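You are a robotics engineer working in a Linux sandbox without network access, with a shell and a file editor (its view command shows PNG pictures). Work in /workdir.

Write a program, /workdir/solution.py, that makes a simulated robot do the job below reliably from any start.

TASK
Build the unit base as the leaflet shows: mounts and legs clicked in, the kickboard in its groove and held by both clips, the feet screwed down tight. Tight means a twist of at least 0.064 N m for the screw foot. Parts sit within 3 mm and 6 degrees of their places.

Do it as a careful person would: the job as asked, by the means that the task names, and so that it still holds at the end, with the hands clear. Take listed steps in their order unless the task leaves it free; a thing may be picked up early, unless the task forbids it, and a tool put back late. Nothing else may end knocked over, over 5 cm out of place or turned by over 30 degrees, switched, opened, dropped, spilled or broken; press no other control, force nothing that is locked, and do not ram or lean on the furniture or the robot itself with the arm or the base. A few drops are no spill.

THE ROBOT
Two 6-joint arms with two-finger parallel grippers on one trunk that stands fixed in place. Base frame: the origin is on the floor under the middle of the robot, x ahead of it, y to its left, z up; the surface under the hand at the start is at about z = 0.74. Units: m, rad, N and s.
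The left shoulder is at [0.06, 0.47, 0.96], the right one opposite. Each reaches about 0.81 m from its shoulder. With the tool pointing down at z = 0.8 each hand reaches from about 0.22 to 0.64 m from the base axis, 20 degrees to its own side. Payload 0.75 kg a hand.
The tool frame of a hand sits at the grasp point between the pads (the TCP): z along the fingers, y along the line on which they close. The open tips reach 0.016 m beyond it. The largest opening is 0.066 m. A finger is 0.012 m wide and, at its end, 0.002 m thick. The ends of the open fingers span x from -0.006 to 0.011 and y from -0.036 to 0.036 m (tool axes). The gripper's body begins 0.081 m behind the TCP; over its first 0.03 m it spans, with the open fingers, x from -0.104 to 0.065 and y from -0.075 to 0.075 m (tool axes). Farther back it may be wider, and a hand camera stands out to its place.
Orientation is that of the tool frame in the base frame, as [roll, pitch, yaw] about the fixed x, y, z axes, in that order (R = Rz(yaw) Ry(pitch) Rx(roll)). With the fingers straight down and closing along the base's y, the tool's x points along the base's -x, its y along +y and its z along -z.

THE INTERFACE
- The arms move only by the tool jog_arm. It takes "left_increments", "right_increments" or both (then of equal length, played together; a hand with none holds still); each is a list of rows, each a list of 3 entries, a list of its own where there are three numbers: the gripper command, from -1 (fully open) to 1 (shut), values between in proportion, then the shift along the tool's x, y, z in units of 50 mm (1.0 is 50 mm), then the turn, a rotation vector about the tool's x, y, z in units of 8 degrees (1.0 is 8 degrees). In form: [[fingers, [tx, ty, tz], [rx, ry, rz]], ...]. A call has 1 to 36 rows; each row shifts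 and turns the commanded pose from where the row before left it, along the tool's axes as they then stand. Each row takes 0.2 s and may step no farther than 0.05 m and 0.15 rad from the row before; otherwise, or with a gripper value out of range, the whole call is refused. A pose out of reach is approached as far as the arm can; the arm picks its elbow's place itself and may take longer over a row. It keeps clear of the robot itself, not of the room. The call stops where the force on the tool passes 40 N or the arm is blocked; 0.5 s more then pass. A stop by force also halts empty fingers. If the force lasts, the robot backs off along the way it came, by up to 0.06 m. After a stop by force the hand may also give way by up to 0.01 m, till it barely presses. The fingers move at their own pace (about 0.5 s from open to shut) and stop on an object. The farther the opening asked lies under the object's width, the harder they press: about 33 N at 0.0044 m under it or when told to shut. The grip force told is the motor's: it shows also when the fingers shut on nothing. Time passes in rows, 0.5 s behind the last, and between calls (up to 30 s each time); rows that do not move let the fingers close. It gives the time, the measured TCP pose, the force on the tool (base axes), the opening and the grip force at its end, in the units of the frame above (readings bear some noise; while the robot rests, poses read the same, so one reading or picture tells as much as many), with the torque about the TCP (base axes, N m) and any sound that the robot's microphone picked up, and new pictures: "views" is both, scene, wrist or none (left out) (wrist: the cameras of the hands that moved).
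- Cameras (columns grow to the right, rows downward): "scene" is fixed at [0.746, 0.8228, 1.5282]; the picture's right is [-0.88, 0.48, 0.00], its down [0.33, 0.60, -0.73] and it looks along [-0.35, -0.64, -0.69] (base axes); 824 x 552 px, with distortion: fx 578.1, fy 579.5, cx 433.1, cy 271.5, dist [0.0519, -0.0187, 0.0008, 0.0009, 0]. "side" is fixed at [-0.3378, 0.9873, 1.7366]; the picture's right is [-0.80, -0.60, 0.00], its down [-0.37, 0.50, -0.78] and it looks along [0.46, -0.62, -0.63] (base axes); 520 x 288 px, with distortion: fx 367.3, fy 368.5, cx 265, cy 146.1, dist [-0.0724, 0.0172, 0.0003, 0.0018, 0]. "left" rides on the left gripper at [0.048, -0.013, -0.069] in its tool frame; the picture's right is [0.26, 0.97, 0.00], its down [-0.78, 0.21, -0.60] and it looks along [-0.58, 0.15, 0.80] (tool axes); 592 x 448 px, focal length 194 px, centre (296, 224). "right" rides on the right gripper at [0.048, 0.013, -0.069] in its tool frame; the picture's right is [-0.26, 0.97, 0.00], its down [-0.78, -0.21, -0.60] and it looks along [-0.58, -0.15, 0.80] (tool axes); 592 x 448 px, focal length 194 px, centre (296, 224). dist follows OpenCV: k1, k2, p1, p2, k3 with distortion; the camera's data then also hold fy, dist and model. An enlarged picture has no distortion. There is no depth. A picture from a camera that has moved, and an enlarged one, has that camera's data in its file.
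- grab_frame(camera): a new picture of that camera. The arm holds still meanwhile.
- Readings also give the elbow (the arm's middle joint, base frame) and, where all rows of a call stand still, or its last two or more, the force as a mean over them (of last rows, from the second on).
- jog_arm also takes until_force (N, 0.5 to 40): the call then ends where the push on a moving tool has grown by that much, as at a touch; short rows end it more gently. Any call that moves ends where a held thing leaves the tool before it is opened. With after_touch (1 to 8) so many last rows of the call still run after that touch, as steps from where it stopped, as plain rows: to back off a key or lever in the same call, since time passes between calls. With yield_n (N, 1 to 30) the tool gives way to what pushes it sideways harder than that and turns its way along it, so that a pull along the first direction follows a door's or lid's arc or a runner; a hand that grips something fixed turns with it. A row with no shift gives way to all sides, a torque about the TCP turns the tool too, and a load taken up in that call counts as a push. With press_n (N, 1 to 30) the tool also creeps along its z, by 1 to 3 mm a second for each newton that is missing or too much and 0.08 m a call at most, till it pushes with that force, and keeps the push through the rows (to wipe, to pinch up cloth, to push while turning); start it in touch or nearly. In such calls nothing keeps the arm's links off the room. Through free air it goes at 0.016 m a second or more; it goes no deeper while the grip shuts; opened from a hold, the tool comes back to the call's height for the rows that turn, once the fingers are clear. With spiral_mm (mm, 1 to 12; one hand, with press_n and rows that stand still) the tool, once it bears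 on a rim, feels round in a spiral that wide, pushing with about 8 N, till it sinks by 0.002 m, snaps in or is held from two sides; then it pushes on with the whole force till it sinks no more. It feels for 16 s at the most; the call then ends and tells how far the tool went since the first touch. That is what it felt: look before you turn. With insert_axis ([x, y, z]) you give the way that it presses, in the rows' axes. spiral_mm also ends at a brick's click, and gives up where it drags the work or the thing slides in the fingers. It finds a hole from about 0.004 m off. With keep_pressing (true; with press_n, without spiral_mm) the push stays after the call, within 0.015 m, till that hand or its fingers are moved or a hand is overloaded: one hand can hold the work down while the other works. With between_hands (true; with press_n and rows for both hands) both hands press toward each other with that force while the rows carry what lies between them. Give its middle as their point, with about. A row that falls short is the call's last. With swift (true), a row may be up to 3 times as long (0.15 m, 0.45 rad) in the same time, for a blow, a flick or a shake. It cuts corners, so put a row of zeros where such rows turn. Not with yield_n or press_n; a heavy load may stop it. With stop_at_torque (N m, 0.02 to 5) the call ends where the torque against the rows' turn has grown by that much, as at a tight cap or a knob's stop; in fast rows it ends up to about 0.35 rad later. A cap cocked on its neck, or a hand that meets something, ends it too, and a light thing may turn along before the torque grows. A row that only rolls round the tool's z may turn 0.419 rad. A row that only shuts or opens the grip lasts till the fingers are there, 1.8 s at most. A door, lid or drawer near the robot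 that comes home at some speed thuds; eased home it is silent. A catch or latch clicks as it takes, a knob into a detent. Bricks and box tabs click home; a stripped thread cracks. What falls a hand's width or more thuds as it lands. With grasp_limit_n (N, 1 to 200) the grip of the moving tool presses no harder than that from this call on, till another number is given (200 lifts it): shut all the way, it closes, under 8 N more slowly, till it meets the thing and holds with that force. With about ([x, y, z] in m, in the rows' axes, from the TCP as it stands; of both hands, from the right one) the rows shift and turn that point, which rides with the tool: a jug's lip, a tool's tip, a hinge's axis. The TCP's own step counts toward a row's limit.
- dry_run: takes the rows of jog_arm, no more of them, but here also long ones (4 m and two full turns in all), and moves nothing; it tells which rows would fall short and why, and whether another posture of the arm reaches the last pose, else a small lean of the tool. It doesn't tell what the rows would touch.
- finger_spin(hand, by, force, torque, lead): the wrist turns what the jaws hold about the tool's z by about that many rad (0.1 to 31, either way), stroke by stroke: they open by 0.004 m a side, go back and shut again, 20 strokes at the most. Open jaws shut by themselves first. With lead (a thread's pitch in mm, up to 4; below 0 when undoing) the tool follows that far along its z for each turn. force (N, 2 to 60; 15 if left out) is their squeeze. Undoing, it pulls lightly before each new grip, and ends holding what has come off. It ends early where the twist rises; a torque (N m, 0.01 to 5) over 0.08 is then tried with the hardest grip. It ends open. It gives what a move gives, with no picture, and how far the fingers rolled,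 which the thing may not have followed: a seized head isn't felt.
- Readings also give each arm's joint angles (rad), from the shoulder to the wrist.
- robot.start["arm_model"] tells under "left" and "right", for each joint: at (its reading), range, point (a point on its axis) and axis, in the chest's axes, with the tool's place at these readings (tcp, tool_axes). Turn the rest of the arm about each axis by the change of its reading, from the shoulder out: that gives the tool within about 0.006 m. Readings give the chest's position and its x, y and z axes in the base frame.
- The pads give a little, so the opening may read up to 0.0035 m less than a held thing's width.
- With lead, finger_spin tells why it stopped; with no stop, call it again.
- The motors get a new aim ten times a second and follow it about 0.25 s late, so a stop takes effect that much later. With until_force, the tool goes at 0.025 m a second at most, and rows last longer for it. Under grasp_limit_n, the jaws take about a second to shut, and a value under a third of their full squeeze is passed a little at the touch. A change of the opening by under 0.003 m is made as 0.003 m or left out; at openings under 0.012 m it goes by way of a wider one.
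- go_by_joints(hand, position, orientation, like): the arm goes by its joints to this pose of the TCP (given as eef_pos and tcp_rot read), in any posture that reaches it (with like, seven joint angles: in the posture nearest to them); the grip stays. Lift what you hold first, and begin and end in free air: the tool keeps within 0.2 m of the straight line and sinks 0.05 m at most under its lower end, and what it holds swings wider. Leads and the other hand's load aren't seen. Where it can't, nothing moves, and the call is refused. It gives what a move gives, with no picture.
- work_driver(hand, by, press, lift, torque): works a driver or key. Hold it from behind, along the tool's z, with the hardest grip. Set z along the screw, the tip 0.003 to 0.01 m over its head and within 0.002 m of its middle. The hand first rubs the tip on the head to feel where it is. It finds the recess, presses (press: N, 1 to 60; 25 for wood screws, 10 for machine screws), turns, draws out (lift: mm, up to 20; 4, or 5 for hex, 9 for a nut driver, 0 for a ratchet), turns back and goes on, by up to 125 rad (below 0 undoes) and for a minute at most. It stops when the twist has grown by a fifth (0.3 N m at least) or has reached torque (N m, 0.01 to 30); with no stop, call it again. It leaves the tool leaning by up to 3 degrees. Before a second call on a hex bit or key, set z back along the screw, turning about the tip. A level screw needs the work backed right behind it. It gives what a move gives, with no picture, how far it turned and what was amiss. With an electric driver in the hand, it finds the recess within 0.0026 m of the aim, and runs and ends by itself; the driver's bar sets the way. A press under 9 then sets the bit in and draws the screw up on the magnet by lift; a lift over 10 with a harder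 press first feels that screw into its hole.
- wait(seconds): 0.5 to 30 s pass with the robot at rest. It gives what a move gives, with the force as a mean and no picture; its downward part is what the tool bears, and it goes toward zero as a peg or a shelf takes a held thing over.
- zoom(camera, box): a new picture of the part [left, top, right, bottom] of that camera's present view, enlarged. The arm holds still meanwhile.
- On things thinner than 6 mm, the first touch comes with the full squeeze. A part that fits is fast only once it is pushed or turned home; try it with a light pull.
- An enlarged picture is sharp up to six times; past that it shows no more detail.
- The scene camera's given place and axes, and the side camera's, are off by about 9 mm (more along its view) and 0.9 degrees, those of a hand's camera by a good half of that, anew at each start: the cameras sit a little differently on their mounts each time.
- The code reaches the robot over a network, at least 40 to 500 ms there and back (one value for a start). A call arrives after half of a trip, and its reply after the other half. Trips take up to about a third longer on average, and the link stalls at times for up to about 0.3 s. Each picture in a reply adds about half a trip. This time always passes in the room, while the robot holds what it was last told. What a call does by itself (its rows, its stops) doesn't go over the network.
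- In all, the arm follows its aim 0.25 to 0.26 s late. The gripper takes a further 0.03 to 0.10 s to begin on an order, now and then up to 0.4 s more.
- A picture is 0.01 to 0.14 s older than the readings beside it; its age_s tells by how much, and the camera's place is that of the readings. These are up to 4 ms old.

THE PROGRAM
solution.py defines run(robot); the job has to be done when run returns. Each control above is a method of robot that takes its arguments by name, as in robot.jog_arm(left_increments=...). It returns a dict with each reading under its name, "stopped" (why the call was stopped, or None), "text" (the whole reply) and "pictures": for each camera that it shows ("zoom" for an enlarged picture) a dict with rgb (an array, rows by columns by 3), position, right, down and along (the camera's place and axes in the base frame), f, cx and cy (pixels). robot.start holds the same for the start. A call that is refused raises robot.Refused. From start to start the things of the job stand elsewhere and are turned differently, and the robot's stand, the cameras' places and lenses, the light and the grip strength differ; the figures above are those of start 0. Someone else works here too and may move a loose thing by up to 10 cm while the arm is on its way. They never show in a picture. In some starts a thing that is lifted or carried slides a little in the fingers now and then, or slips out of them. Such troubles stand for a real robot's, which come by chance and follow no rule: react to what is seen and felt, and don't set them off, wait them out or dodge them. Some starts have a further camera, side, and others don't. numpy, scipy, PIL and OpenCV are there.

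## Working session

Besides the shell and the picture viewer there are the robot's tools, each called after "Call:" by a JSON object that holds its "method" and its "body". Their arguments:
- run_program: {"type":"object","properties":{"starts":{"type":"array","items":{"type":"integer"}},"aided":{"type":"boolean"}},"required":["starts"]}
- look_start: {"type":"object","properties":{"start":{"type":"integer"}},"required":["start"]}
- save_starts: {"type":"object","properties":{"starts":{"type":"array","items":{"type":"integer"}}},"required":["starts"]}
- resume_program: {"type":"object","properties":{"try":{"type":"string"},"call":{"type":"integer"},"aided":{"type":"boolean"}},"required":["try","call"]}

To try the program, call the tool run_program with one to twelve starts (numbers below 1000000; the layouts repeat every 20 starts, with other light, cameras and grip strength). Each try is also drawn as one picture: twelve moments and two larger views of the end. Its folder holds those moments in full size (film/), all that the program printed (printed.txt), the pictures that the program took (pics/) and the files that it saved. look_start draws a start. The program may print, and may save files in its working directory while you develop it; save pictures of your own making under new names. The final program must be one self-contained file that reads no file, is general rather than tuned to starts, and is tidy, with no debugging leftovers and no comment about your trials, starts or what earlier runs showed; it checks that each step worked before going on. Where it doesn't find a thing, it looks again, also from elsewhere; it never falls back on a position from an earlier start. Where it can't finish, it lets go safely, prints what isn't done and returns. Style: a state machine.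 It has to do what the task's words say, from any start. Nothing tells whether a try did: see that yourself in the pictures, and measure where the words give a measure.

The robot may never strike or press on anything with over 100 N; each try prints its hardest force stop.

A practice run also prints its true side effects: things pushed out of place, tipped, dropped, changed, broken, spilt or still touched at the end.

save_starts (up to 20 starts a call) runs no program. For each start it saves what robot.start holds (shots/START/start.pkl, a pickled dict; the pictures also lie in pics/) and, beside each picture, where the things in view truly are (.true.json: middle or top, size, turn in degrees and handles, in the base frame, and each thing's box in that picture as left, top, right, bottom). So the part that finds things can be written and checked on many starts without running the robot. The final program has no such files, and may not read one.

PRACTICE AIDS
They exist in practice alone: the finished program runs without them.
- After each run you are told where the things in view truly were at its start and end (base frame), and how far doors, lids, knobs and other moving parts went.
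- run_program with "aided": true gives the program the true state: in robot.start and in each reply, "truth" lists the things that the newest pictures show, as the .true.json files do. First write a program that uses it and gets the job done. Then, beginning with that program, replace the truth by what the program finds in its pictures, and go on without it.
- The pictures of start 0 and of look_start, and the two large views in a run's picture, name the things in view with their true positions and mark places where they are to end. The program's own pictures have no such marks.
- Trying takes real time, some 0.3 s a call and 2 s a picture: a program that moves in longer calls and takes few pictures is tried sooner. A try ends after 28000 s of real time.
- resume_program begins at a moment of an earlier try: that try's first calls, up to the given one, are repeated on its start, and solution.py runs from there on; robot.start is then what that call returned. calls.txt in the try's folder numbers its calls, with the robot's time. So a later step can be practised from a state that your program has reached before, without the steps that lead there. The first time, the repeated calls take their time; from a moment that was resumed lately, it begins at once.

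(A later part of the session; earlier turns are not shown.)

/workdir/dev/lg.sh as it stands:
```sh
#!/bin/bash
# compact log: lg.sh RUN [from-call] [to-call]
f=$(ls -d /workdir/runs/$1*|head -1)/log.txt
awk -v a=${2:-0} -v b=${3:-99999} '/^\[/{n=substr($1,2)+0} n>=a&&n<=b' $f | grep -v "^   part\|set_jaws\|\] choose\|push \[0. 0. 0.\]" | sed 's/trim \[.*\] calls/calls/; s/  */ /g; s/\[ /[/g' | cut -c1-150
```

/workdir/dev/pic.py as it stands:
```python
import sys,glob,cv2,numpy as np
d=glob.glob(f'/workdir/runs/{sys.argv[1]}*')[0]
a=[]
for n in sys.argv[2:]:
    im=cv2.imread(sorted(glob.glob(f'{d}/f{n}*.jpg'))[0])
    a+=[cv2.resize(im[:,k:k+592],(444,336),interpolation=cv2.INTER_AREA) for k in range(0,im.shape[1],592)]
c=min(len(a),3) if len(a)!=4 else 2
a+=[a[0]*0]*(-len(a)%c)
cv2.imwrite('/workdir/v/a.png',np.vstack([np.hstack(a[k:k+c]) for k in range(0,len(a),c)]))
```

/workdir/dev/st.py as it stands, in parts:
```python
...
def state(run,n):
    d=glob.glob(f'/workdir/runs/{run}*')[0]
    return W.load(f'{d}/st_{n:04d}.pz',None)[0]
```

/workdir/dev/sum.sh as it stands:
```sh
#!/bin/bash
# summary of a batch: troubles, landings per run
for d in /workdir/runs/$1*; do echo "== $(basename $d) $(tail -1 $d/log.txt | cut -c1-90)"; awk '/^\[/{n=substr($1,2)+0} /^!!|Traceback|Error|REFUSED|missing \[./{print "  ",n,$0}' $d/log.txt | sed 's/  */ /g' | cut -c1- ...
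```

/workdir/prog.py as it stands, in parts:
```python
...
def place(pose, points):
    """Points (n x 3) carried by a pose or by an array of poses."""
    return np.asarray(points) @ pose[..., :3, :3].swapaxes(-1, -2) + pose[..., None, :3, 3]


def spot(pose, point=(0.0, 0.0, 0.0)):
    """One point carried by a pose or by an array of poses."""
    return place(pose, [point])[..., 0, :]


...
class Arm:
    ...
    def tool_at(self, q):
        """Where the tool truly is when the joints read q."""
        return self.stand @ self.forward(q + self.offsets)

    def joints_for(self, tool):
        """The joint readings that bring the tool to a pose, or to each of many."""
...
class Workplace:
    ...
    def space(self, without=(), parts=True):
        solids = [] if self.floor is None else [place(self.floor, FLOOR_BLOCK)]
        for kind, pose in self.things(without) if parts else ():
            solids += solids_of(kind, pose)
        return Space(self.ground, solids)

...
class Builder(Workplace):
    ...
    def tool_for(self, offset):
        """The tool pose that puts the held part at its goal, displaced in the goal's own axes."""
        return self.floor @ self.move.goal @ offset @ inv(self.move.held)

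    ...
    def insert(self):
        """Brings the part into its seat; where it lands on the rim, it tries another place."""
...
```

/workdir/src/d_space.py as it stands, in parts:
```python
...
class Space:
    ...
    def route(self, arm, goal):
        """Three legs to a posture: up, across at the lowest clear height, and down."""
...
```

Call:
{"method": "run_program", "body": {"starts": [130,132,133,134,138,139]}}

```text
start 130: the program ran to its end; ended at 2702 s after 1610 calls; force stops 0; side effects: none; picture: runs/035_start130/film.png
truly, at the start (base frame, m): unit floor middle [0.5, 0.101, 0.749], turned 81.0 degrees; kickboard middle [0.517, 0.323, 0.789], turned 178.0 degrees; kickboard clip middle [0.395, 0.563, 0.748], turned 21.0 degrees; kickboard clip middle [0.345, 0.417, 0.748], turned 13.0 degrees; leg mount middle [0.499, 0.498, 0.764], turned -79.0 degrees; unit leg middle [0.349, -0.129, 0.758], turned -28.0 degrees; screw foot middle [0.345, -0.332, 0.758], turned -150.0 degrees; leg mount middle [0.516, 0.414, 0.764], turned -79.0 degrees; unit leg middle [0.468, -0.114, 0.782], turned -92.0 degrees; screw foot middle [0.663, -0.329, 0.758], turned 133.0 degrees; leg mount middle [0.712, 0.52, 0.757], turned 123.0 degrees; unit leg middle [0.558, -0.129, 0.758], turned -8.0 degrees; screw foot middle [0.579, -0.378, 0.758], turned 15.0 degrees; leg mount middle [0.6, 0.43, 0.764], turned -79.0 degrees; unit leg middle [0.705, -0.186, 0.758], turned -164.0 degrees; screw foot middle [0.387, -0.247, 0.758], turned 142.0 degrees
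truly, at the end (base frame, m): unit floor middle [0.377, 0.164, 0.749], turned 78.0 degrees; kickboard middle [0.482, 0.143, 0.797], turned 78.0 degrees; kickboard clip middle [0.47, 0.248, 0.822], turned 79.0 degrees; kickboard clip middle [0.43, 0.051, 0.822], turned 80.0 degrees; leg mount middle [0.463, 0.249, 0.765], turned -112.0 degrees; unit leg middle [0.463, 0.249, 0.805], turned -71.0 degrees; screw foot middle [0.308, 0.28, 0.845], turned -76.0 degrees; leg mount middle [0.308, 0.28, 0.765], turned -105.0 degrees; unit leg middle [0.268, 0.084, 0.805], turned -60.0 degrees; screw foot middle [0.423, 0.053, 0.845], turned 168.0 degrees; leg mount middle [0.423, 0.053, 0.765], turned 28.0 degrees; unit leg middle [0.308, 0.28, 0.805], turned -46.0 degrees; screw foot middle [0.268, 0.084, 0.845], turned 68.0 degrees; leg mount middle [0.268, 0.084, 0.765], turned -137.0 degrees; unit leg middle [0.423, 0.053, 0.805], turned -70.0 degrees; screw foot middle [0.463, 0.249, 0.845], turned 170.0 degrees
done 15/15 troubles 2 calls 1610 t 2702 real 2318 cpu 124

start 132: the program ran to its end; ended at 3130 s after 1827 calls; force stops 0; side effects: none; picture: runs/035_start132/film.png
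truly, at the start (base frame, m): unit floor middle [0.424, 0.122, 0.749], turned -89.0 degrees; kickboard middle [0.425, 0.327, 0.789], turned -177.0 degrees; kickboard clip middle [0.298, 0.514, 0.748], turned -8.0 degrees; kickboard clip middle [0.326, 0.418, 0.748], turned -63.0 degrees; leg mount middle [0.46, 0.531, 0.764], turned -88.0 degrees; unit leg middle [0.282, -0.086, 0.758], turned -166.0 degrees; screw foot middle [0.581, -0.305, 0.758], turned -26.0 degrees; leg mount middle [0.463, 0.445, 0.764], turned -88.0 degrees; unit leg middle [0.331, -0.133, 0.758], turned 3.0 degrees; screw foot middle [0.607, -0.21, 0.758], turned -107.0 degrees; leg mount middle [0.68, 0.35, 0.757], turned -63.0 degrees; unit leg middle [0.499, -0.094, 0.758], turned -126.0 degrees; screw foot middle [0.283, -0.286, 0.758], turned 67.0 degrees; leg mount middle [0.549, 0.448, 0.764], turned -88.0 degrees; unit leg middle [0.591, -0.133, 0.758], turned 86.0 degrees; screw foot middle [0.368, -0.411, 0.758], turned -91.0 degrees
truly, at the end (base frame, m): unit floor middle [0.338, 0.05, 0.749], turned -97.0 degrees; kickboard middle [0.231, 0.066, 0.797], turned -97.0 degrees; kickboard clip middle [0.252, -0.04, 0.822], turned -101.0 degrees; kickboard clip middle [0.275, 0.159, 0.822], turned -101.0 degrees; leg mount middle [0.282, 0.157, 0.765], turned -120.0 degrees; unit leg middle [0.282, 0.157, 0.805], turned -114.0 degrees; screw foot middle [0.439, 0.139, 0.845], turned 62.0 degrees; leg mount middle [0.439, 0.139, 0.765], turned -120.0 degrees; unit leg middle [0.259, -0.042, 0.805], turned 106.0 degrees; screw foot middle [0.282, 0.157, 0.845], turned -67.0 degrees; leg mount middle [0.416, -0.06, 0.765], turned -25.0 degrees; unit leg middle [0.439, 0.139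, 0.805], turned -95.0 degrees; screw foot middle [0.259, -0.042, 0.845], turned 95.0 degrees; leg mount middle [0.259, -0.042, 0.765], turned -164.0 degrees; unit leg middle [0.416, -0.06, 0.805], turned -93.0 degrees; screw foot middle [0.416, -0.06, 0.845], turned -31.0 degrees
done 15/15 troubles 2 calls 1827 t 3130 real 2628 cpu 151

start 133: the program ran to its end; ended at 3078 s after 1622 calls; force stops 0; side effects: none; picture: runs/035_start133/film.png
truly, at the start (base frame, m): unit floor middle [0.432, 0.016, 0.749], turned 177.0 degrees; kickboard middle [0.467, 0.211, 0.789], turned 175.0 degrees; kickboard clip middle [0.267, 0.327, 0.748], turned -68.0 degrees; kickboard clip middle [0.307, 0.405, 0.748], turned -71.0 degrees; leg mount middle [0.483, 0.399, 0.764], turned -88.0 degrees; unit leg middle [0.265, -0.217, 0.782], turned -116.0 degrees; screw foot middle [0.665, -0.393, 0.758], turned 11.0 degrees; leg mount middle [0.485, 0.313, 0.764], turned -88.0 degrees; unit leg middle [0.381, -0.221, 0.758], turned -5.0 degrees; screw foot middle [0.291, -0.414, 0.758], turned -141.0 degrees; leg mount middle [0.444, 0.509, 0.757], turned -3.0 degrees; unit leg middle [0.492, -0.224, 0.758], turned -129.0 degrees; screw foot middle [0.619, -0.307, 0.758], turned -59.0 degrees; leg mount middle [0.571, 0.315, 0.764], turned -88.0 degrees; unit leg middle [0.552, -0.228, 0.782], turned -84.0 degrees; screw foot middle [0.272, -0.327, 0.758], turned 137.0 degrees
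truly, at the end (base frame, m): unit floor middle [0.341, 0.016, 0.749], turned 178.0 degrees; kickboard middle [0.344, 0.124, 0.797], turned 178.0 degrees; kickboard clip middle [0.444, 0.088, 0.822], turned 179.0 degrees; kickboard clip middle [0.244, 0.094, 0.822], turned 179.0 degrees; leg mount middle [0.443, 0.081, 0.765], turned -88.0 degrees; unit leg middle [0.439, -0.077, 0.805], turned -155.0 degrees; screw foot middle [0.243, 0.087, 0.845], turned 74.0 degrees; leg mount middle [0.239, -0.071, 0.765], turned -141.0 degrees; unit leg middle [0.243, 0.087, 0.805], turned -44.0 degrees; screw foot middle [0.443, 0.081, 0.845], turned 24.0 degrees; leg mount middle [0.439, -0.077, 0.765], turned -73.0 degrees; unit leg middle [0.443, 0.081, 0.805], turned -20.0 degrees; screw foot middle [0.439, -0.077, 0.845], turned -17.0 degrees; leg mount middle [0.243, 0.087, 0.765], turned -125.0 degrees; unit leg middle [0.239, -0.071, 0.805], turned -47.0 degrees; screw foot middle [0.239, -0.071, 0.845], turned -153.0 degrees
done 15/15 troubles 3 calls 1622 t 3078 real 2611 cpu 120

start 134: the program ran to its end; ended at 2848 s after 1682 calls; force stops 0; side effects: none; picture: runs/035_start134/film.png
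truly, at the start (base frame, m): unit floor middle [0.482, 0.107, 0.749], turned -86.0 degrees; kickboard middle [0.411, 0.316, 0.789], turned -177.0 degrees; kickboard clip middle [0.329, 0.566, 0.748], turned -32.0 degrees; kickboard clip middle [0.324, 0.45, 0.748], turned -21.0 degrees; leg mount middle [0.438, 0.494, 0.764], turned -85.0 degrees; unit leg middle [0.301, -0.05, 0.758], turned 82.0 degrees; screw foot middle [0.508, -0.339, 0.759], turned 27.0 degrees; leg mount middle [0.445, 0.408, 0.764], turned -85.0 degrees; unit leg middle [0.376, -0.092, 0.758], turned -138.0 degrees; screw foot middle [0.294, -0.285, 0.758], turned 91.0 degrees; leg mount middle [0.705, 0.569, 0.757], turned -75.0 degrees; unit leg middle [0.464, -0.115, 0.782], turned -116.0 degrees; screw foot middle [0.345, -0.208, 0.758], turned 64.0 degrees; leg mount middle [0.708, 0.373, 0.757], turned -36.0 degrees; unit leg middle [0.62, -0.21, 0.758], turned -130.0 degrees; screw foot middle [0.542, -0.126, 0.758], turned -41.0 degrees
truly, at the end (base frame, m): unit floor middle [0.332, 0.011, 0.749], turned -84.0 degrees; kickboard middle [0.225, 0.0, 0.797], turned -84.0 degrees; kickboard clip middle [0.247, 0.102, 0.822], turned -84.0 degrees; kickboard clip middle [0.268, -0.096, 0.822], turned -83.0 degrees; leg mount middle [0.254, 0.104, 0.765], turned -126.0 degrees; unit leg middle [0.254, 0.104, 0.805], turned -55.0 degrees; screw foot middle [0.432, -0.079, 0.845], turned 4.0 degrees; leg mount middle [0.275, -0.095, 0.765], turned -126.0 degrees; unit leg middle [0.411, 0.12, 0.805], turned 32.0 degrees; screw foot middle [0.254, 0.104, 0.845], turned 37.0 degrees; leg mount middle [0.411, 0.12, 0.765], turned -53.0 degrees; unit leg middle [0.275, -0.095, 0.805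], turned -107.0 degrees; screw foot middle [0.275, -0.095, 0.845], turned 138.0 degrees; leg mount middle [0.432, -0.079, 0.765], turned -43.0 degrees; unit leg middle [0.432, -0.079, 0.805], turned -43.0 degrees; screw foot middle [0.411, 0.12, 0.845], turned -59.0 degrees
done 15/15 troubles 1 calls 1682 t 2848 real 2485 cpu 133

start 138: the program ran to its end; ended at 2884 s after 1688 calls; force stops 0; side effects: none; picture: runs/035_start138/film.png
truly, at the start (base frame, m): unit floor middle [0.492, -0.046, 0.749], turned -86.0 degrees; kickboard middle [0.465, 0.171, 0.789], turned 173.0 degrees; kickboard clip middle [0.285, 0.434, 0.748], turned -108.0 degrees; kickboard clip middle [0.364, 0.282, 0.748], turned -129.0 degrees; leg mount middle [0.459, 0.357, 0.764], turned -96.0 degrees; unit leg middle [0.314, -0.309, 0.758], turned 120.0 degrees; screw foot middle [0.339, -0.483, 0.758], turned 14.0 degrees; leg mount middle [0.45, 0.271, 0.764], turned -96.0 degrees; unit leg middle [0.286, -0.138, 0.782], turned -67.0 degrees; screw foot middle [0.65, -0.374, 0.758], turned -162.0 degrees; leg mount middle [0.519, 0.472, 0.757], turned 47.0 degrees; unit leg middle [0.442, -0.275, 0.782], turned -75.0 degrees; screw foot middle [0.515, -0.351, 0.762], turned -90.0 degrees; leg mount middle [0.718, 0.303, 0.757], turned -121.0 degrees; unit leg middle [0.615, -0.26, 0.758], turned -169.0 degrees; screw foot middle [0.456, -0.53, 0.758], turned -162.0 degrees
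truly, at the end (base frame, m): unit floor middle [0.342, -0.044, 0.749], turned -86.0 degrees; kickboard middle [0.234, -0.052, 0.797], turned -86.0 degrees; kickboard clip middle [0.275, -0.15, 0.822], turned -86.0 degrees; kickboard clip middle [0.259, 0.05, 0.822], turned -88.0 degrees; leg mount middle [0.266, 0.05, 0.765], turned -124.0 degrees; unit leg middle [0.266, 0.05, 0.805], turned 166.0 degrees; screw foot middle [0.266, 0.05, 0.845], turned 84.0 degrees; leg mount middle [0.282, -0.149, 0.765], turned -134.0 degrees; unit leg middle [0.282, -0.149, 0.805], turned -77.0 degrees; screw foot middle [0.424, 0.062, 0.845], turned -10.0 degrees; leg mount middle [0.424, 0.062, 0.765], turned 23.0 degrees; unit leg middle [0.439, -0.137, 0.805], turned -66.0 degrees; screw foot middle [0.439, -0.137, 0.845], turned -60.0 degrees; leg mount middle [0.439, -0.137, 0.765], turned -164.0 degrees; unit leg middle [0.424, 0.062, 0.805], turned 171.0 degrees; screw foot middle [0.282, -0.149, 0.845], turned -107.0 degrees
done 15/15 troubles 2 calls 1688 t 2884 real 2535 cpu 126

start 139: the program ran to its end; ended at 2648 s after 1602 calls; force stops 0; side effects: none; picture: runs/035_start139/film.png
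truly, at the start (base frame, m): unit floor middle [0.477, 0.108, 0.749], turned -96.0 degrees; kickboard middle [0.42, 0.319, 0.789], turned 179.0 degrees; kickboard clip middle [0.404, 0.607, 0.748], turned 147.0 degrees; kickboard clip middle [0.28, 0.439, 0.748], turned -86.0 degrees; leg mount middle [0.623, 0.602, 0.757], turned 87.0 degrees; unit leg middle [0.311, -0.126, 0.758], turned -73.0 degrees; screw foot middle [0.502, -0.421, 0.758], turned -160.0 degrees; leg mount middle [0.458, 0.418, 0.764], turned -98.0 degrees; unit leg middle [0.38, -0.129, 0.782], turned -114.0 degrees; screw foot middle [0.562, -0.329, 0.758], turned -84.0 degrees; leg mount middle [0.555, 0.492, 0.764], turned -98.0 degrees; unit leg middle [0.454, -0.139, 0.782], turned -93.0 degrees; screw foot middle [0.502, -0.218, 0.762], turned -89.0 degrees; leg mount middle [0.543, 0.407, 0.764], turned -98.0 degrees; unit leg middle [0.605, -0.177, 0.758], turned 6.0 degrees; screw foot middle [0.317, -0.217, 0.758], turned 81.0 degrees
truly, at the end (base frame, m): unit floor middle [0.345, -0.003, 0.749], turned -87.0 degrees; kickboard middle [0.238, -0.008, 0.797], turned -87.0 degrees; kickboard clip middle [0.266, 0.093, 0.822], turned -87.0 degrees; kickboard clip middle [0.276, -0.106, 0.822], turned -87.0 degrees; leg mount middle [0.44, -0.098, 0.765], turned 27.0 degrees; unit leg middle [0.43, 0.101, 0.805], turned 14.0 degrees; screw foot middle [0.44, -0.098, 0.845], turned -127.0 degrees; leg mount middle [0.43, 0.101, 0.765], turned -92.0 degrees; unit leg middle [0.282, -0.106, 0.805], turned -85.0 degrees; screw foot middle [0.43, 0.101, 0.845], turned 4.0 degrees; leg mount middle [0.282, -0.106, 0.765], turned -161.0 degrees; unit leg middle [0.44, -0.098,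 0.805], turned -113.0 degrees; screw foot middle [0.282, -0.106, 0.845], turned -65.0 degrees; leg mount middle [0.273, 0.094, 0.765], turned -109.0 degrees; unit leg middle [0.273, 0.094, 0.805], turned -159.0 degrees; screw foot middle [0.273, 0.094, 0.845], turned 48.0 degrees
done 15/15 troubles 0 calls 1602 t 2648 real 2333 cpu 112
```

```bash
cd /workdir; dev/sum.sh 035; for d in runs/035*; do echo $d; grep "check_kickboard\|check_clip\|\] drag_floor\|\] regrip" $d/log.txt | sed 's/  */ /g' | cut -c1-110; done
```

```text
== 035_start130 done 15/15 troubles 2 calls 1610 t 2702 real 2318 cpu 124
 101 missing []
 350 !! examine: the mount is not where it was
 368 missing []
 392 !! pick: the fingers do not get around the mount
 409 missing []
== 035_start132 done 15/15 troubles 2 calls 1827 t 3130 real 2628 cpu 151
 103 missing []
 611 !! carry: left arm: stopped in row 18 (left hand): the held thing left the tool; the commanded pose is now the measured one
 621 missing ['leg']
 637 missing []
 1165 !! examine: the foot is not where it was
 1183 missing []
== 035_start133 done 15/15 troubles 3 calls 1622 t 3078 real 2611 cpu 120
 98 missing []
 613 !! examine: the leg is not where it was
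 631 missing []
 1281 !! carry: the seat of the foot is not where it was
 1426 !! pick: the fingers do not get around the foot
 1446 missing []
== 035_start134 done 15/15 troubles 1 calls 1682 t 2848 real 2485 cpu 133
 98 missing []
 503 !! examine: the leg is not where it was
 521 missing []
== 035_start138 done 15/15 troubles 2 calls 1688 t 2884 real 2535 cpu 126
 98 missing []
 379 !! pick: the fingers do not get around the mount
 397 missing []
 1345 !! examine: the foot is not where it was
 1363 missing []
== 035_start139 done 15/15 troubles 0 calls 1602 t 2648 real 2333 cpu 112
 98 missing []
runs/035_start130
[207 t411 r403 c60] drag_floor 
[230 t443 r429 c60] drag_floor 
[808 t1394 r1171 c100] drag_floor 
 fit f0880_98_check_kickboard 215 0.94 d [ 0.7 0.4 -0.5] [-0. 0. -0.]
 fit f0926_05_check_clip 27 1.00 d [ 0.3 0.1 -0.2] [0.1 0.2 0.6]
 fit f0973_12_check_clip 22 1.00 d [ 0.3 -0.1 0.1] [-0.1 0.2 -0.6]
 fit f1605_87_check_kickboard 140 0.98 d [ 0.4 0.1 -0.3] [-0. -0. 0.2]
runs/035_start132
[209 t414 r417 c63] drag_floor 
[904 t1624 r1321 c120] drag_floor 
[930 t1657 r1342 c121] drag_floor 
 fit f1037_13_check_kickboard 228 0.94 d [-3. 0. -1.] [-0. -0. 0.]
[1037 t1832 r1496 c124] regrip 
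 fit f1066_16_check_kickboard 221 0.98 d [ 0.4 0. -0.1] [ 1.2 -0.1 -0. ]
 fit f1115_23_check_clip 23 1.00 d [-0.2 -0.6 -0.6] [-0. 0.1 0.8]
 fit f1165_30_check_clip 20 1.00 d [ 1. 0.2 -0.5] [-0.6 0.3 -0.5]
 fit f1798_02_check_kickboard 225 0.96 d [ 3.2 1.7 -1. ] [0.3 0.1 0.8]
[1798 t3085 r2597 c150] regrip 
 fit f1823_06_check_kickboard 187 0.97 d [-0.3 1.3 -1.3] [0.1 0.2 0.7]
runs/035_start133
[212 t459 r428 c58] drag_floor 
[771 t1487 r1228 c94] drag_floor 
[796 t1528 r1259 c94] drag_floor 
 fit f0872_95_check_kickboard 253 0.99 d [ 0.5 0.2 -0.2] [-0. -0.1 -0.3]
 fit f0920_02_check_clip 19 1.00 d [ 0.6 -1.1 0.2] [-0.4 -0.2 -0.2]
 fit f0965_09_check_clip 95 1.00 d [ 0.3 -0.2 0.4] [ 0.1 -0. -0. ]
 fit f1618_88_check_kickboard 280 0.99 d [ 0.5 0.2 -0.2] [ 0.1 -0. -0.1]
runs/035_start134
[203 t397 r400 c59] drag_floor 
[452 t805 r726 c72] drag_floor 
[479 t851 r762 c73] drag_floor 
[904 t1595 r1317 c111] drag_floor 
[928 t1644 r1346 c112] drag_floor 
 fit f1001_15_check_kickboard 188 0.93 d [ 0.6 0.8 -0.6] [0.3 0.1 0. ]
 fit f1045_22_check_clip 23 1.00 d [-0.8 -0.1 -0.6] [-0.9 -0.3 -0.2]
 fit f1096_29_check_clip 26 1.00 d [-0.2 -0.2 -0.4] [-0.3 0. -1.3]
[1096 t1914 r1571 c119] drag_floor 
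 fit f1123_33_check_kickboard 213 0.96 d [ 0. -0. -1.] [ 0.3 -0. 0. ]
 fit f1678_02_check_kickboard 219 0.96 d [ 0.7 1.3 -1.2] [0.2 0. 0.4]
runs/035_start138
[210 t429 r429 c61] drag_floor 
[812 t1445 r1238 c98] drag_floor 
[836 t1496 r1273 c99] drag_floor 
[858 t1529 r1296 c100] drag_floor 
 fit f0935_97_check_kickboard 220 0.97 d [-0.5 -0. -0.3] [ 0.2 -0. 0. ]
 fit f0980_04_check_clip 37 1.00 d [-0.2 -0. -0.3] [-0.2 -0.2 -0.2]
 fit f1060_15_check_clip 49 1.00 d [-0.7 0.7 -0.6] [-0.7 0.1 -1.1]
 fit f1683_84_check_kickboard 189 0.97 d [-0.2 0.4 -0.8] [0.3 0.1 0.1]
runs/035_start139
[207 t407 r403 c59] drag_floor 
[232 t441 r431 c60] drag_floor 
[253 t472 r455 c60] drag_floor 
[719 t1225 r1078 c88] drag_floor 
[747 t1262 r1112 c89] drag_floor 
[771 t1313 r1144 c89] drag_floor 
 fit f0850_90_check_kickboard 260 0.97 d [ 0.4 0.1 -0.1] [ 0.1 0. -0. ]
 fit f0901_97_check_clip 37 0.97 d [-0.6 1.1 0.6] [-0.2 0. 0.1]
 fit f0986_08_check_clip 33 1.00 d [-0. 0.5 -0.2] [-0.1 0. 1.2]
 fit f1542_69_check_kickboard 229 1.00 d [ 2.1 1.2 -0.6] [ 0.1 -0. 0.5]
[1542 t2557 r2239 c110] regrip 
 fit f1568_73_check_kickboard 154 0.65 d [ 0.2 0.2 -0.9] [ 1.3 -0.2 0. ]
 fit f1568_74_check_kickboard 112 0.49 d [ 2.3 -3.1 0.8] [-2.6 -0.3 0.1]
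 fit f1568_75_check_kickboard 171 0.50 d [ 2. -1.8 1.3] [ 0.9 -0.3 -0.2]
 fit f1568_76_check_kickboard 209 0.84 d [-1.8 -6.2 0.8] [-3.1 -0. -0. ]
[1568 t2590 r2273 c112] regrip 
 fit f1598_80_check_kickboard 256 0.98 d [-0.3 0.4 -0.4] [ 0.1 -0.1 -0. ]
```

```bash
cd /workdir; dev/lg.sh 035_start132 1775 1830; dev/lg.sh 035_start139 1530 1610; python3 dev/pic.py 035_start132 1798_02 1823_06 && cp v/a.png v/b.png; python3 dev/pic.py 035_start139 1568_73 1598_80
```

```text
[1791 t3072 r2590 c150] check 
 fit f1798_00_check_floor 241 0.77 d [0.8 1.4 -0.3] [0. -0. 0.8]
 fit f1798_01_check_floor 242 0.77 d [1. 1.8 -0.3] [-0. -0. 0.8]
 fit f1798_02_check_kickboard 225 0.96 d [3.2 1.7 -1. ] [0.3 0.1 0.8]
[1798 t3085 r2597 c150] regrip 
 fit f1802_03_regrip_kickboard 124 0.90 d [0.6 -0.3 -0.1] [-0.1 0. -0. ]
 settle [-0.24 -0.53 0.45] calls 2
[1807 t3099 r2607 c151] true_up 
[1810 t3102 r2611 c151] release 
[1814 t3107 r2617 c151] check 
 fit f1823_04_check_floor 196 0.79 d [0.7 1.1 -0.2] [0.1 -0. 0.8]
 fit f1823_05_check_floor 194 0.79 d [1.1 1.5 -0.2] [0. 0. 0.8]
 fit f1823_06_check_kickboard 187 0.97 d [-0.3 1.3 -1.3] [0.1 0.2 0.7]
[1823 t3121 r2624 c151] finish 
done 15/15 troubles 2 calls 1827 t 3130 real 2628 cpu 151
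[1534 t2545 r2230 c110] check 
 fit f1542_67_check_floor 153 0.60 d [0.8 0.7 0.1] [-0. -0.1 0.4]
 fit f1542_68_check_floor 132 0.52 d [1.3 6.3 0.4] [-0.1 -0. -1.8]
 fit f1542_69_check_kickboard 229 1.00 d [2.1 1.2 -0.6] [0.1 -0. 0.5]
[1542 t2557 r2239 c110] regrip 
 fit f1547_70_regrip_kickboard 88 0.97 d [0.1 -0.1 0. ] [0. -0. -0.1]
 settle [-0.7 0.07 2.06] calls 2
[1552 t2572 r2251 c111] true_up 
[1556 t2575 r2259 c111] release 
[1560 t2580 r2265 c111] check 
 fit f1568_71_check_floor 83 0.51 d [0.7 0.2 0.1] [0. -0. 0.5]
 fit f1568_72_check_floor 97 0.90 d [0.9 16.4 -0. ] [-0. -0. 0.5]
 fit f1568_73_check_kickboard 154 0.65 d [0.2 0.2 -0.9] [1.3 -0.2 0. ]
 fit f1568_74_check_kickboard 112 0.49 d [2.3 -3.1 0.8] [-2.6 -0.3 0.1]
 fit f1568_75_check_kickboard 171 0.50 d [2. -1.8 1.3] [0.9 -0.3 -0.2]
 fit f1568_76_check_kickboard 209 0.84 d [-1.8 -6.2 0.8] [-3.1 -0. -0. ]
[1568 t2590 r2273 c112] regrip 
 fit f1573_77_regrip_kickboard 99 0.89 d [0.6 -0.3 0.2] [-0.3 0.2 0.1]
 settle [-0.24 0.56 0.18] calls 3
[1579 t2614 r2294 c112] true_up 
[1585 t2620 r2310 c112] release 
[1589 t2625 r2317 c112] check 
 fit f1598_78_check_floor 38 0.15 d [-0.2 -3.4 -1.8] [-0.5 -0.1 0. ]
 fit f1598_79_check_floor 337 0.99 d [-0.3 -14.2 -0.3] [-0. 0. 0.]
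 fit f1598_80_check_kickboard 256 0.98 d [-0.3 0.4 -0.4] [0.1 -0.1 -0. ]
[1598 t2637 r2326 c112] finish 
done 15/15 troubles 0 calls 1602 t 2648 real 2333 cpu 112
```

View /workdir/v/b.png

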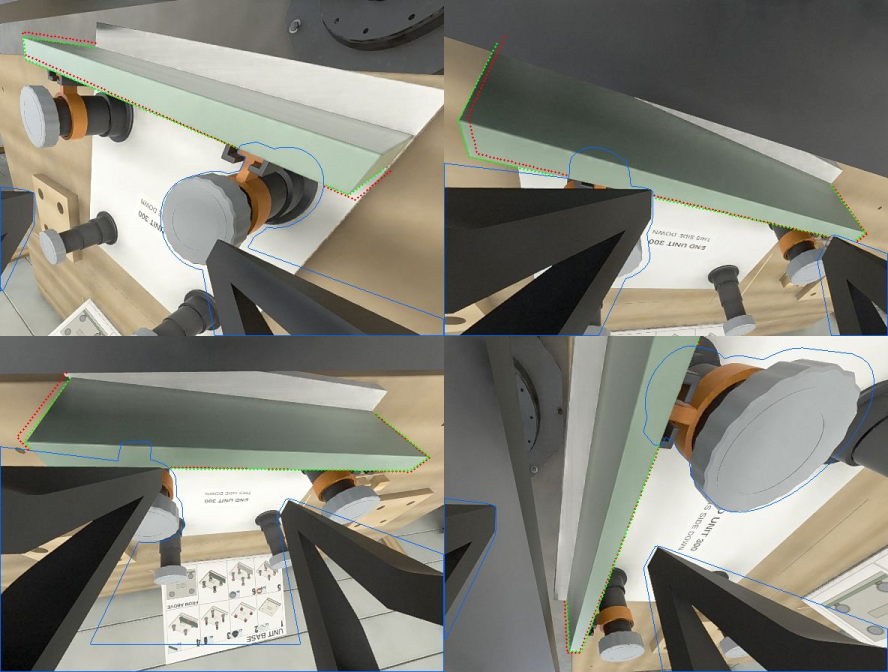

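```bash
cd /workdir; python3 dev/pic.py 035_start139 1542_67 1568_72 1598_79; sed -n '/^class FloorEdges/,/^class PartEdges/p' src/e_view.py
```

```text
class FloorEdges:
    """The rim, the groove and the holes of the floor board's white upper face."""

    pivot = np.zeros(3)

    def __init__(self):
        x, y = FLOOR_HALF
        loops = [np.array([(-x, low), (x, low), (x, high), (-x, high)])
                 for low, high in ((GROOVE[1], y), (-y, GROOVE[0]))]
        angle = -np.arange(20) * np.pi / 10
        loops += [hole + HOLE_RADIUS * np.c_[np.cos(angle), np.sin(angle)] for hole in HOLES]
        points, ways = [], []
        for loop in loops:
            for start, end in zip(loop, np.roll(loop, -1, 0)):
                count = max(int(norm(end - start) / 0.004), 1)
                points += [start + (end - start) * (k + 0.5) / count for k in range(count)]
                ways += [unit(end - start)] * count
        self.points, self.ways = (np.pad(rows, ((0, 0), (0, 1))) for rows in (points, ways))

    def outline(self, view, pose, hidden):
        shown = view.shows(place(pose, self.points), hidden)
        points = self.points[shown]
        pixels = view.pixels(place(pose, points))
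        way = unit(view.pixels(place(pose, points + 1e-4 * self.ways[shown])) - pixels)
        return points, pixels, way[:, ::-1] * [-1, 1]

    @staticmethod
    def search(view, pixels, normals, reach, hidden):
        blue = np.float32(view.rgb[..., 2])
        offsets, line = across(pixels, normals, reach)
        slope = -slope_along(blue, offsets, line)
        inner, outer = (sample(blue, line + k * normals[:, None]) for k in (-2.5, 2.5))
        white = np.percentile(inner.max(1), 70)
        fits = (inner > 0.55 * white) & (outer < 0.8 * inner) & (sample(hidden, line) == 0)
        shift, score = peak_along(offsets, slope, slope * fits)
        return shift, score > 0.03 * white, len(pixels)


class PartEdges:
```

View /workdir/v/a.png

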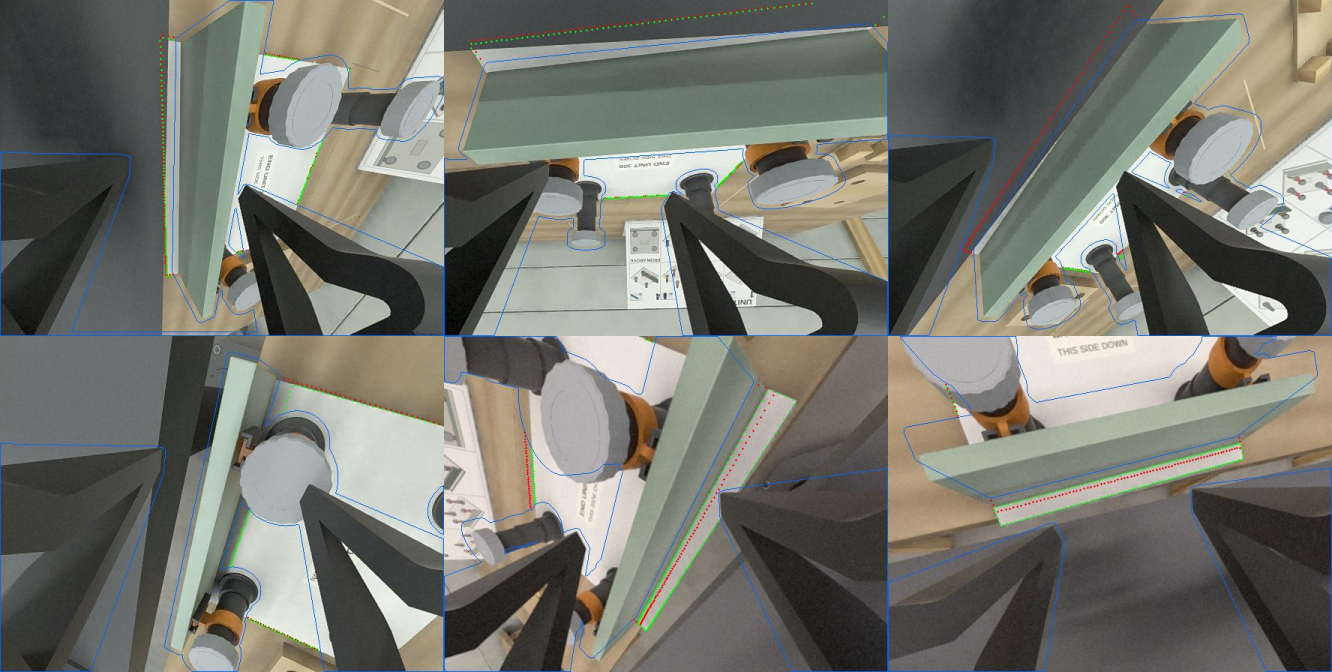

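```bash
cd /workdir; grep -h "check_floor" -B0 -A2 runs/03[345]*/log.txt | grep -B1 "check_kickboard" | grep check_floor | awk '{print $3,$4}' | tr '\n' ';'; echo; grep -h "fit .*_floor " runs/03[345]*/log.txt | awk '{split($2,a,"_"); k=a[3]; n[k]++; if($4<0.8)b[k]++; if($3<20)c[k]++} END{for(k in n)print k,n[k],"low share",b[k],"few",c[k]}'
```

```text
292 1.00;267 1.00;301 1.00;308 1.00;276 0.99;182 0.99;280 1.00;307 1.00;280 1.00;640 1.00;136 0.97;247 0.94;276 1.00;299 1.00;133 1.00;346 1.00;286 1.00;275 1.00;255 1.00;165 0.99;66 0.51;79 0.64;112 0.55;244 0.86;242 0.77;194 0.79;200 0.98;262 1.00;265 0.89;329 0.97;201 0.66;272 0.97;297 0.85;212 0.93;132 0.52;97 0.90;337 0.99;
carry 369 low share 24 few 34
tighten 65 low share 2 few 
check 288 low share 21 few 5
find 110 low share 5 few 1
```

```bash
cd /workdir; L(){ echo "-- $1"; awk -v a=$2 -v b=$3 '/^\[/{n=substr($1,2)+0} n>=a&&n<=b' runs/035_start$1/log.txt | grep -v "\] choose\|push \[0\|part \($4\)\|find_floor\|floor \[\|missing\|\] survey\|\] recover" | sed 's/trim \[.*\] calls/calls/; s/  */ /g; s/\[ /[/g' | cut -c1-140; }; L 130 350 445 'foot\|clip\|kick\|leg'; L 138 369 430 'foot\|clip\|kick\|leg'; L 133 1281 1300 x; L 133 1415 1480 x;  L 132 595 645 'foot\|clip\|kick'
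```

```text
-- 130
[350 t626 r579 c65] examine left mount at [706. 522. 741.] tilt 0 lean 19/19 w 0.041 -> seat[-100. -68. -10.]
 fit f0360_25_examine_mount 28 0.08 d [-0.5 5.4 -11.3] [3.9 3. -12.1]
 fit f0360_26_examine_mount 42 0.11 d [8.5 -1.7 9.1] [-16.9 16.3 29.1]
 fit f0360_27_examine_mount 9 0.03 d [-4.1 -2.3 -1.1] [-3.4 10.4 -3.9]
!! examine: the mount is not where it was
 set_jaws 0.0660 -> 0.066 0.1 calls 2
 part mount [743. 562. 758.] 0
[383 t695 r625 c70] examine left mount at [743. 562. 740.] tilt 0 lean 29/29 w 0.041 -> seat[-100. -68. -10.]
 fit f0392_29_examine_mount 378 0.96 d [0.5 0.6 -0.6] [-0.4 0.3 0.6]
[392 t715 r638 c71] pick left mount at [744. 562. 740.] tilt 0 lean 29/29 w 0.041 -> seat[-100. -68. -10.]
 set_jaws 0.0550 -> 0.0551 0.0 calls 2
 fit f0398_30_pick_mount 197 0.98 d [0.6 -0.2 -0.1] [0.3 0.2 0.2]
 settle [-0.31 0.1 -2.77] calls 2
!! pick: the fingers do not get around the mount
 set_jaws 0.0660 -> 0.066 0.1 calls 2
 part mount [744. 562. 757.] 0
[424 t774 r681 c76] examine left mount at [744. 562. 739.] tilt 0 lean 30/29 w 0.041 -> seat[-100. -68. -10.]
 fit f0433_32_examine_mount 383 0.94 d [0. 0. 0.5] [0.6 0.6 0.5]
[433 t793 r693 c77] pick left mount at [743. 563. 740.] tilt 0 lean 29/29 w 0.041 -> seat[-100. -68. -11.]
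 set_jaws 0.0550 -> 0.0551 0.1 calls 2
 fit f0439_33_pick_mount 194 0.97 d [0.7 0.2 0. ] [-0.4 -0.1 -0.3]
 settle [-0.54 0.51 -1.66] calls 2
 set_jaws 0.0000 -> 0.0401 32.5 calls 2
[445 t811 r706 c77] carry left mount at [744. 563. 740.] tilt 0 lean 29/29 w 0.041 -> seat[-100. -68. -11.]
 fit f0450_34_carry_mount 160 0.98 d [0.4 -0.1 -0.1] [-0.5 0.6 0.2]
 fit f0451_35_carry_floor 119 1.00 d [0.3 -0.1 -0.3] [0.1 -0. -0. ]
-- 138
[379 t711 r648 c70] pick left mount at [713. 298. 739.] tilt 0 lean 29/29 w 0.041 -> station tilt 0[0. 10. 0.]
 set_jaws 0.0550 -> 0.055 0.0 calls 2
 fit f0385_27_pick_mount 196 0.97 d [0.2 0.1 0. ] [-0.2 0. 0.4]
 settle [-0.64 -0.06 -1.93] calls 3
!! pick: the fingers do not get around the mount
 set_jaws 0.0660 -> 0.066 0.0 calls 2
 part mount [713. 298. 757.] 0
[412 t774 r694 c75] examine left mount at [713. 298. 740.] tilt 0 lean 30/29 w 0.041 -> station tilt 0[-0. 10. -0.]
 fit f0421_29_examine_mount 373 0.91 d [0.4 -0.2 -0.9] [-0.2 0.2 0.6]
[421 t793 r707 c76] pick left mount at [713. 298. 739.] tilt 0 lean 29/29 w 0.041 -> station tilt 0[-0. 10. -0.]
 set_jaws 0.0550 -> 0.055 0.0 calls 2
 fit f0427_30_pick_mount 198 0.98 d [-0.1 -0.1 0.2] [0.2 0. -0.1]
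 settle [0.2 0.81 0.41] calls 3
 set_jaws 0.0000 -> 0.0398 33.2 calls 2
-- 133
[1281 t2415 r1978 c109] carry right foot at [667. -395. 739.] tilt 2 lean 17/20 w 0.050 -> seat[100. -68. 81.]
 fit f1285_48_carry_foot 157 0.92 d [-0.5 -1. 0.6] [-0.6 -1.3 0.4]
 fit f1286_49_carry_floor 0 0.00 d [0. 0. 0.] [0. 0. 0.]
 fit f1287_50_carry_leg 53 0.35 d [0.4 -1.1 -0.6] [0.8 0.1 -0.1]
!! carry: the seat of the foot is not where it was
[1296 t2450 r2008 c110] carry right foot at [667. -395. 739.] tilt 2 lean 16/18 w 0.050 -> seat[100. -68. 81.]
 fit f1300_54_carry_foot 150 0.88 d [-0.1 -0.2 -0.1] [0.5 -0.3 0.2]
 fit f1301_55_carry_floor 23 1.00 d [0.1 0. -0.1] [-0. -0. -0.]
 fit f1302_56_carry_leg 124 0.93 d [-0.4 -0.2 0.3] [0.2 -0.4 -0. ]
-- 133
[1415 t2674 r2259 c112] examine right foot at [293. -415. 741.] tilt 0 lean 30/29 w 0.050 -> seat[-100. -68. 81.]
 fit f1426_66_examine_foot 285 0.81 d [0.2 -0.2 -1.5] [-0.1 0.1 5. ]
 fit f1426_67_examine_foot 159 0.45 d [-0.7 0.2 -4.3] [-3.2 -3. -2.9]
[1426 t2699 r2277 c113] pick right foot at [293. -416. 739.] tilt 0 lean 30/29 w 0.050 -> seat[-100. -68. 81.]
 set_jaws 0.0635 -> 0.0659 0.1 calls 2
 fit f1432_68_pick_foot 174 0.85 d [-0.7 1. -0.7] [-0.8 -0.4 -0. ]
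 settle [0.41 -0.01 2.64] calls 2
!! pick: the fingers do not get around the foot
 set_jaws 0.0660 -> 0.0659 0.0 calls 2
 part foot [293. -416. 759.] 0
[1462 t2778 r2333 c117] examine right foot at [293. -416. 741.] tilt 0 lean 29/29 w 0.050 -> seat[-100. -68. 81.]
 fit f1471_72_examine_foot 320 0.84 d [-0.2 -1.1 -1.4] [1.8 -0.9 8.4]
 fit f1471_73_examine_foot 163 0.45 d [-1.9 -1.2 -4.9] [2.9 -6.6 19. ]
[1471 t2796 r2346 c118] pick right foot at [293. -416. 739.] tilt 1 lean 28/30 w 0.050 -> seat[-100. -68. 81.]
 set_jaws 0.0635 -> 0.0659 0.0 calls 2
 fit f1477_74_pick_foot 182 0.88 d [-0.4 0. -0.5] [0. 0.2 -0.3]
 settle [0.61 0.3 -0.47] calls 5
 set_jaws 0.0000 -> 0.0479 28.2 calls 2
-- 132
[598 t1056 r932 c88] pick left leg at [328. -236. 758.] tilt 88 lean 39/50 w 0.032 -> station tilt 0[-90. 10. 0.]
 set_jaws 0.0460 -> 0.0457 0.1 calls 2
 fit f0603_67_pick_leg 178 0.94 d [-0.1 -1.7 -0.9] [0.7 -0.6 -0. ]
 settle [0.62 -0.64 0.76] calls 4
 set_jaws 0.0000 -> 0.0305 26.8 calls 2
[611 t1078 r946 c88] carry left leg at [327. -237. 757.] tilt 89 lean 40/50 w 0.032 -> station tilt 0[-90. 10. 0.]
 * 612 ['heard: thud, thud'] stopped in row 18 (left hand): the held thing left the tool; the commanded pose is now the measured one
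!! carry: left arm: stopped in row 18 (left hand): the held thing left the tool; the commanded pose is now the measured one
 set_jaws 0.0180 -> 0.018 0.1 calls 2
 part leg [591. -130. 758.] 90
 part leg [591. -130. 758.] 90
 part leg [329. -360. 758.] 90
```

```bash
cd /workdir; export OMP_NUM_THREADS=1; cat > dev/route.py <<'E'
import sys; sys.path.insert(0,'/workdir')
from dev.st import *
b=state(sys.argv[1],int(sys.argv[2]));m=b.move;arm=m.arm;kind=m.part.kind
tool=at(z=0.045)@b.tool_for(np.eye(4))
S=b.space();up,ac,dn=S.route(arm,arm.joints_for(tool));print(len(up),len(ac),len(dn))
for name,p in (('up',up[::3]),('across',ac[::6]),('down',dn[::3])):
    for q in p:
        T=arm.tool_at(q);P=T@m.held
        print(name,(spot(P)*1e3).round(0),'gap',round(1e3*S.gap(place(T,np.concatenate(arm.load)),7),1),q.round(2))
E
python3 dev/route.py 035_start132 611; python3 dev/pic.py 035_start133 1287_50 1302_56 1432_68; sed -n '/^class View/,/^class FloorEdges/p' src/e_view.py
```

```text
17 39 13
up [ 329. -238.  788.] gap 30.1 [-1.09  1.03  0.95 -0.49  0.52  0.78]
up [ 329. -238.  823.] gap 64.9 [-1.09  0.96  0.94 -0.45  0.57  0.74]
up [ 329. -238.  857.] gap 99.6 [-1.09  0.91  0.92 -0.42  0.64  0.7 ]
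up [ 329. -238.  892.] gap 134.3 [-1.09  0.88  0.88 -0.39  0.72  0.65]
up [ 329. -238.  927.] gap 169.0 [-1.09  0.85  0.81 -0.36  0.81  0.62]
up [ 329. -238.  962.] gap 203.7 [-1.09  0.84  0.71 -0.33  0.91  0.58]
across [ 329. -238.  973.] gap 215.3 [-1.09  0.85  0.67 -0.33  0.95  0.57]
across [ 347. -173.  927.] gap 171.6 [-1.05  0.79  0.78 -0.24  1.13  0.54]
across [360. -96. 892.] gap 138.5 [-1.    0.73  0.9  -0.15  1.31  0.51]
across [365. -11. 871.] gap 102.0 [-0.95  0.67  1.01 -0.06  1.48  0.49]
across [363.  76. 865.] gap 98.9 [-0.9   0.61  1.13  0.03  1.66  0.46]
across [352. 163. 874.] gap 111.5 [-0.86  0.56  1.24  0.12  1.83  0.44]
across [335. 243. 898.] gap 49.2 [-0.81  0.5   1.36  0.21  2.01  0.41]
down [328. 267. 908.] gap 61.0 [-0.79  0.48  1.4   0.24  2.07  0.4 ]
down [345. 254. 882.] gap 34.6 [-0.79  0.58  1.31  0.24  2.05  0.4 ]
down [363. 240. 856.] gap 28.3 [-0.78  0.69  1.2   0.24  2.04  0.41]
down [381. 226. 829.] gap 71.3 [-0.77  0.81  1.07  0.25  2.05  0.42]
down [399. 212. 803.] gap 44.9 [-0.77  0.95  0.91  0.26  2.08  0.43]
class View:
    """A picture from a hand camera, with the posture in which it was taken."""

    def __init__(self, picture, arm):
        arm.pose = camera_of(picture) @ inv(arm.nominal_eye)
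        self.arm, self.q, self.width = arm, arm.joints(), float(arm.read('width'))
        self.rgb = picture['rgb']
        self.f, self.centre = picture['f'], np.array([picture['cx'], picture['cy']]) - 0.5
        self.size = np.array(self.rgb.shape[1::-1])
        self.load = [place(arm.tool(), solid) for solid in arm.load]
        self.update()

    def update(self):
        """Takes over the arm's present calibration."""
        self.camera = self.arm.tool_at(self.q) @ self.arm.eye
        self.to_camera = inv(self.camera)
        self.classes = None
        hidden = self.blank()
        for side in (1, -1):
            finger = (FINGER + [0, self.width / 2, 0]) * [1, side, 1]
            fill_hull(hidden, self.project(place(inv(self.arm.eye), finger)))
        hidden[max(int(self.centre[1] + 0.72 * self.f), 0):] = 1
        self.hidden = grown(hidden, 1 + 0.012 * self.f)

    def blank(self):
        return np.zeros(self.rgb.shape[:2], np.uint8)

    def project(self, seen):
        return self.centre + self.f * seen[..., :2] / np.maximum(seen[..., 2:], 1e-3)

    def pixels(self, points):
        return self.project(place(self.to_camera, points))

    def depth(self, points):
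        return place(self.to_camera, points)[..., 2]

    def shows(self, points, hidden):
        """Which points lie in the picture and are not hidden."""
        pixels = self.pixels(points)
        inside = ((pixels > 3) & (pixels < self.size - 4)).all(-1) & (self.depth(points) > 0.02)
        cells = np.clip(np.round(pixels), 0, self.size - 1).astype(int)
        return inside & (hidden[cells[..., 1], cells[..., 0]] == 0)

    def ahead(self, points):
        """The corners of a convex solid, once all that is not before the camera is cut off."""
        depth = self.depth(points) - 0.012
        near, far = points[depth <= 0], points[depth > 0, None]
        share = depth[depth > 0, None] / (depth[depth > 0, None] - depth[depth <= 0])
        return np.vstack([far[:, 0], (far + share[..., None] * (near - far)).reshape(-1, 3)])

    def cover(self, solids):
        """The pixels that convex solids cover."""
        image = self.blank()
        for points in map(self.ahead, solids):
            if len(points):
                fill_hull(image, self.pixels(points))
        return image

    def likeness(self, colour):
        """How much each pixel looks like a colour, from 0 to 1."""
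        if self.classes is None:
            self.classes = {name: np.uint8(255 * image + 0.5)
                            for name, image in colour_classes(self).items()}
        return self.classes[colour] / np.float32(255)


def shades(view):
    return np.log(cv2.GaussianBlur(np.float32(view.rgb), (0, 0), 0.8) + 8)


def learn_colours(arm, views, floor):
    """Notes how the table's wood and the white floor board look to an arm's camera."""
    wood, white = [], []
    for view in views:
        top = view.cover([place(floor, FLOOR_BLOCK)]) > 0
        near = view.cover([place(floor, FLOOR_BLOCK * [1.6, 1.6, 1])]) > 0
        colours = shades(view)
        white.append(colours[top & (view.hidden == 0)])
        wood.append(colours[near & ~top & (view.hidden == 0)])
    wood, white = np.concatenate(wood), np.median(np.concatenate(white), 0)
    arm.wood = np.median(wood[(wood - white) @ [1, 0, -1] > 0.25], 0)
    arm.white = white[0] - arm.wood[0]


def colour_classes(view):
    """The likeness to each colour, judged against the table's wood."""
    red, green, blue = np.moveaxis(shades(view) - view.arm.wood.astype(np.float32), -1, 0)
    warm = red - blue
    greenish = soft((0.37 * warm - (red - green) - 0.06) / 0.012) * soft((red + 1.1) / 0.1)
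    dull = soft((0.25 * np.maximum(-0.9 - red, 0) - 0.2 - warm) / 0.04) * (1 - greenish)
    white = soft((red - 0.7 * float(view.arm.white) + 0.03) / 0.03)
    orange = soft((warm - 0.2) / 0.04)
    return {'black': dull * soft((-0.4 - red) / 0.08),
            'grey': dull * soft((red + 0.65) / 0.1) * (1 - white),
            'orange': orange,
            'green': greenish,
            'pale': dull * soft((red + 0.4) / 0.1),
            'white': dull * white,
            'wood': (1 - dull - greenish) * (1 - orange)}


def own_likeness(view, colour, body, hidden):
    """The likeness to a part's colour; where the part is large, to the shades it shows here."""
    likeness = view.likeness(colour)
    inside, around = (body > 0) & (hidden == 0), (grown(body, 30) > body) & (hidden == 0)
    bare = view.likeness('wood') + view.likeness('white')
    if min(inside.sum(), around.sum()) < 3000 or bare[inside].mean() > 0.6:
        return likeness
    bins = shades(view) @ [[7, 20, 30], [0, 0, -30], [0, -20, 0]] + [-12, 8, 10]
    bins = np.clip(bins, 0, 31).astype(int) @ [1024, 32, 1]
    inner, outer = (ndimage.gaussian_filter(
        np.bincount(bins[region], minlength=32 ** 3).reshape(32, 32, 32) / region.sum(), 0.7
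    ).ravel()[bins] for region in (inside, around))
    return np.float32((inner + 2e-4 * likeness) / (inner + outer + 2e-4))


def peak_along(offsets, slope, score):
    """For each row, the place of the best-scoring local maximum of slope, and its score."""
    peaks = np.zeros(slope.shape, bool)
    peaks[:, 2:-2] = (slope[:, 2:-2] >= slope[:, 1:-3]) & (slope[:, 2:-2] > slope[:, 3:-1])
    score = np.where(peaks, score, 0) * np.exp(-0.5 * (offsets / (offsets[-1] - 3)) ** 2)
    rows, best = np.arange(len(slope)), np.clip(score.argmax(1), 1, len(offsets) - 2)
    before, top, after = (slope[rows, best + k] for k in (-1, 0, 1))
    between = 0.5 * (before - after) / np.minimum(before - 2 * top + after, -1e-6)
    return offsets[best] + np.clip(between, -1, 1) * (offsets[1] - offsets[0]), score[rows, best]


def across(pixels, normals, reach):
    """Offsets along the normals of edge pixels, and the pixels there."""
    offsets = np.arange(-reach - 4, reach + 4.01, 0.5 if reach < 12 else 1.0)
    return offsets, pixels[:, None] + offsets[:, None] * normals[:, None]


def slope_along(image, offsets, line):
    stride = offsets[1] - offsets[0]
    return np.gradient(cv2.GaussianBlur(sample(image, line), (7, 1), 0.6 / stride), stride, axis=1)


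class FloorEdges:
```

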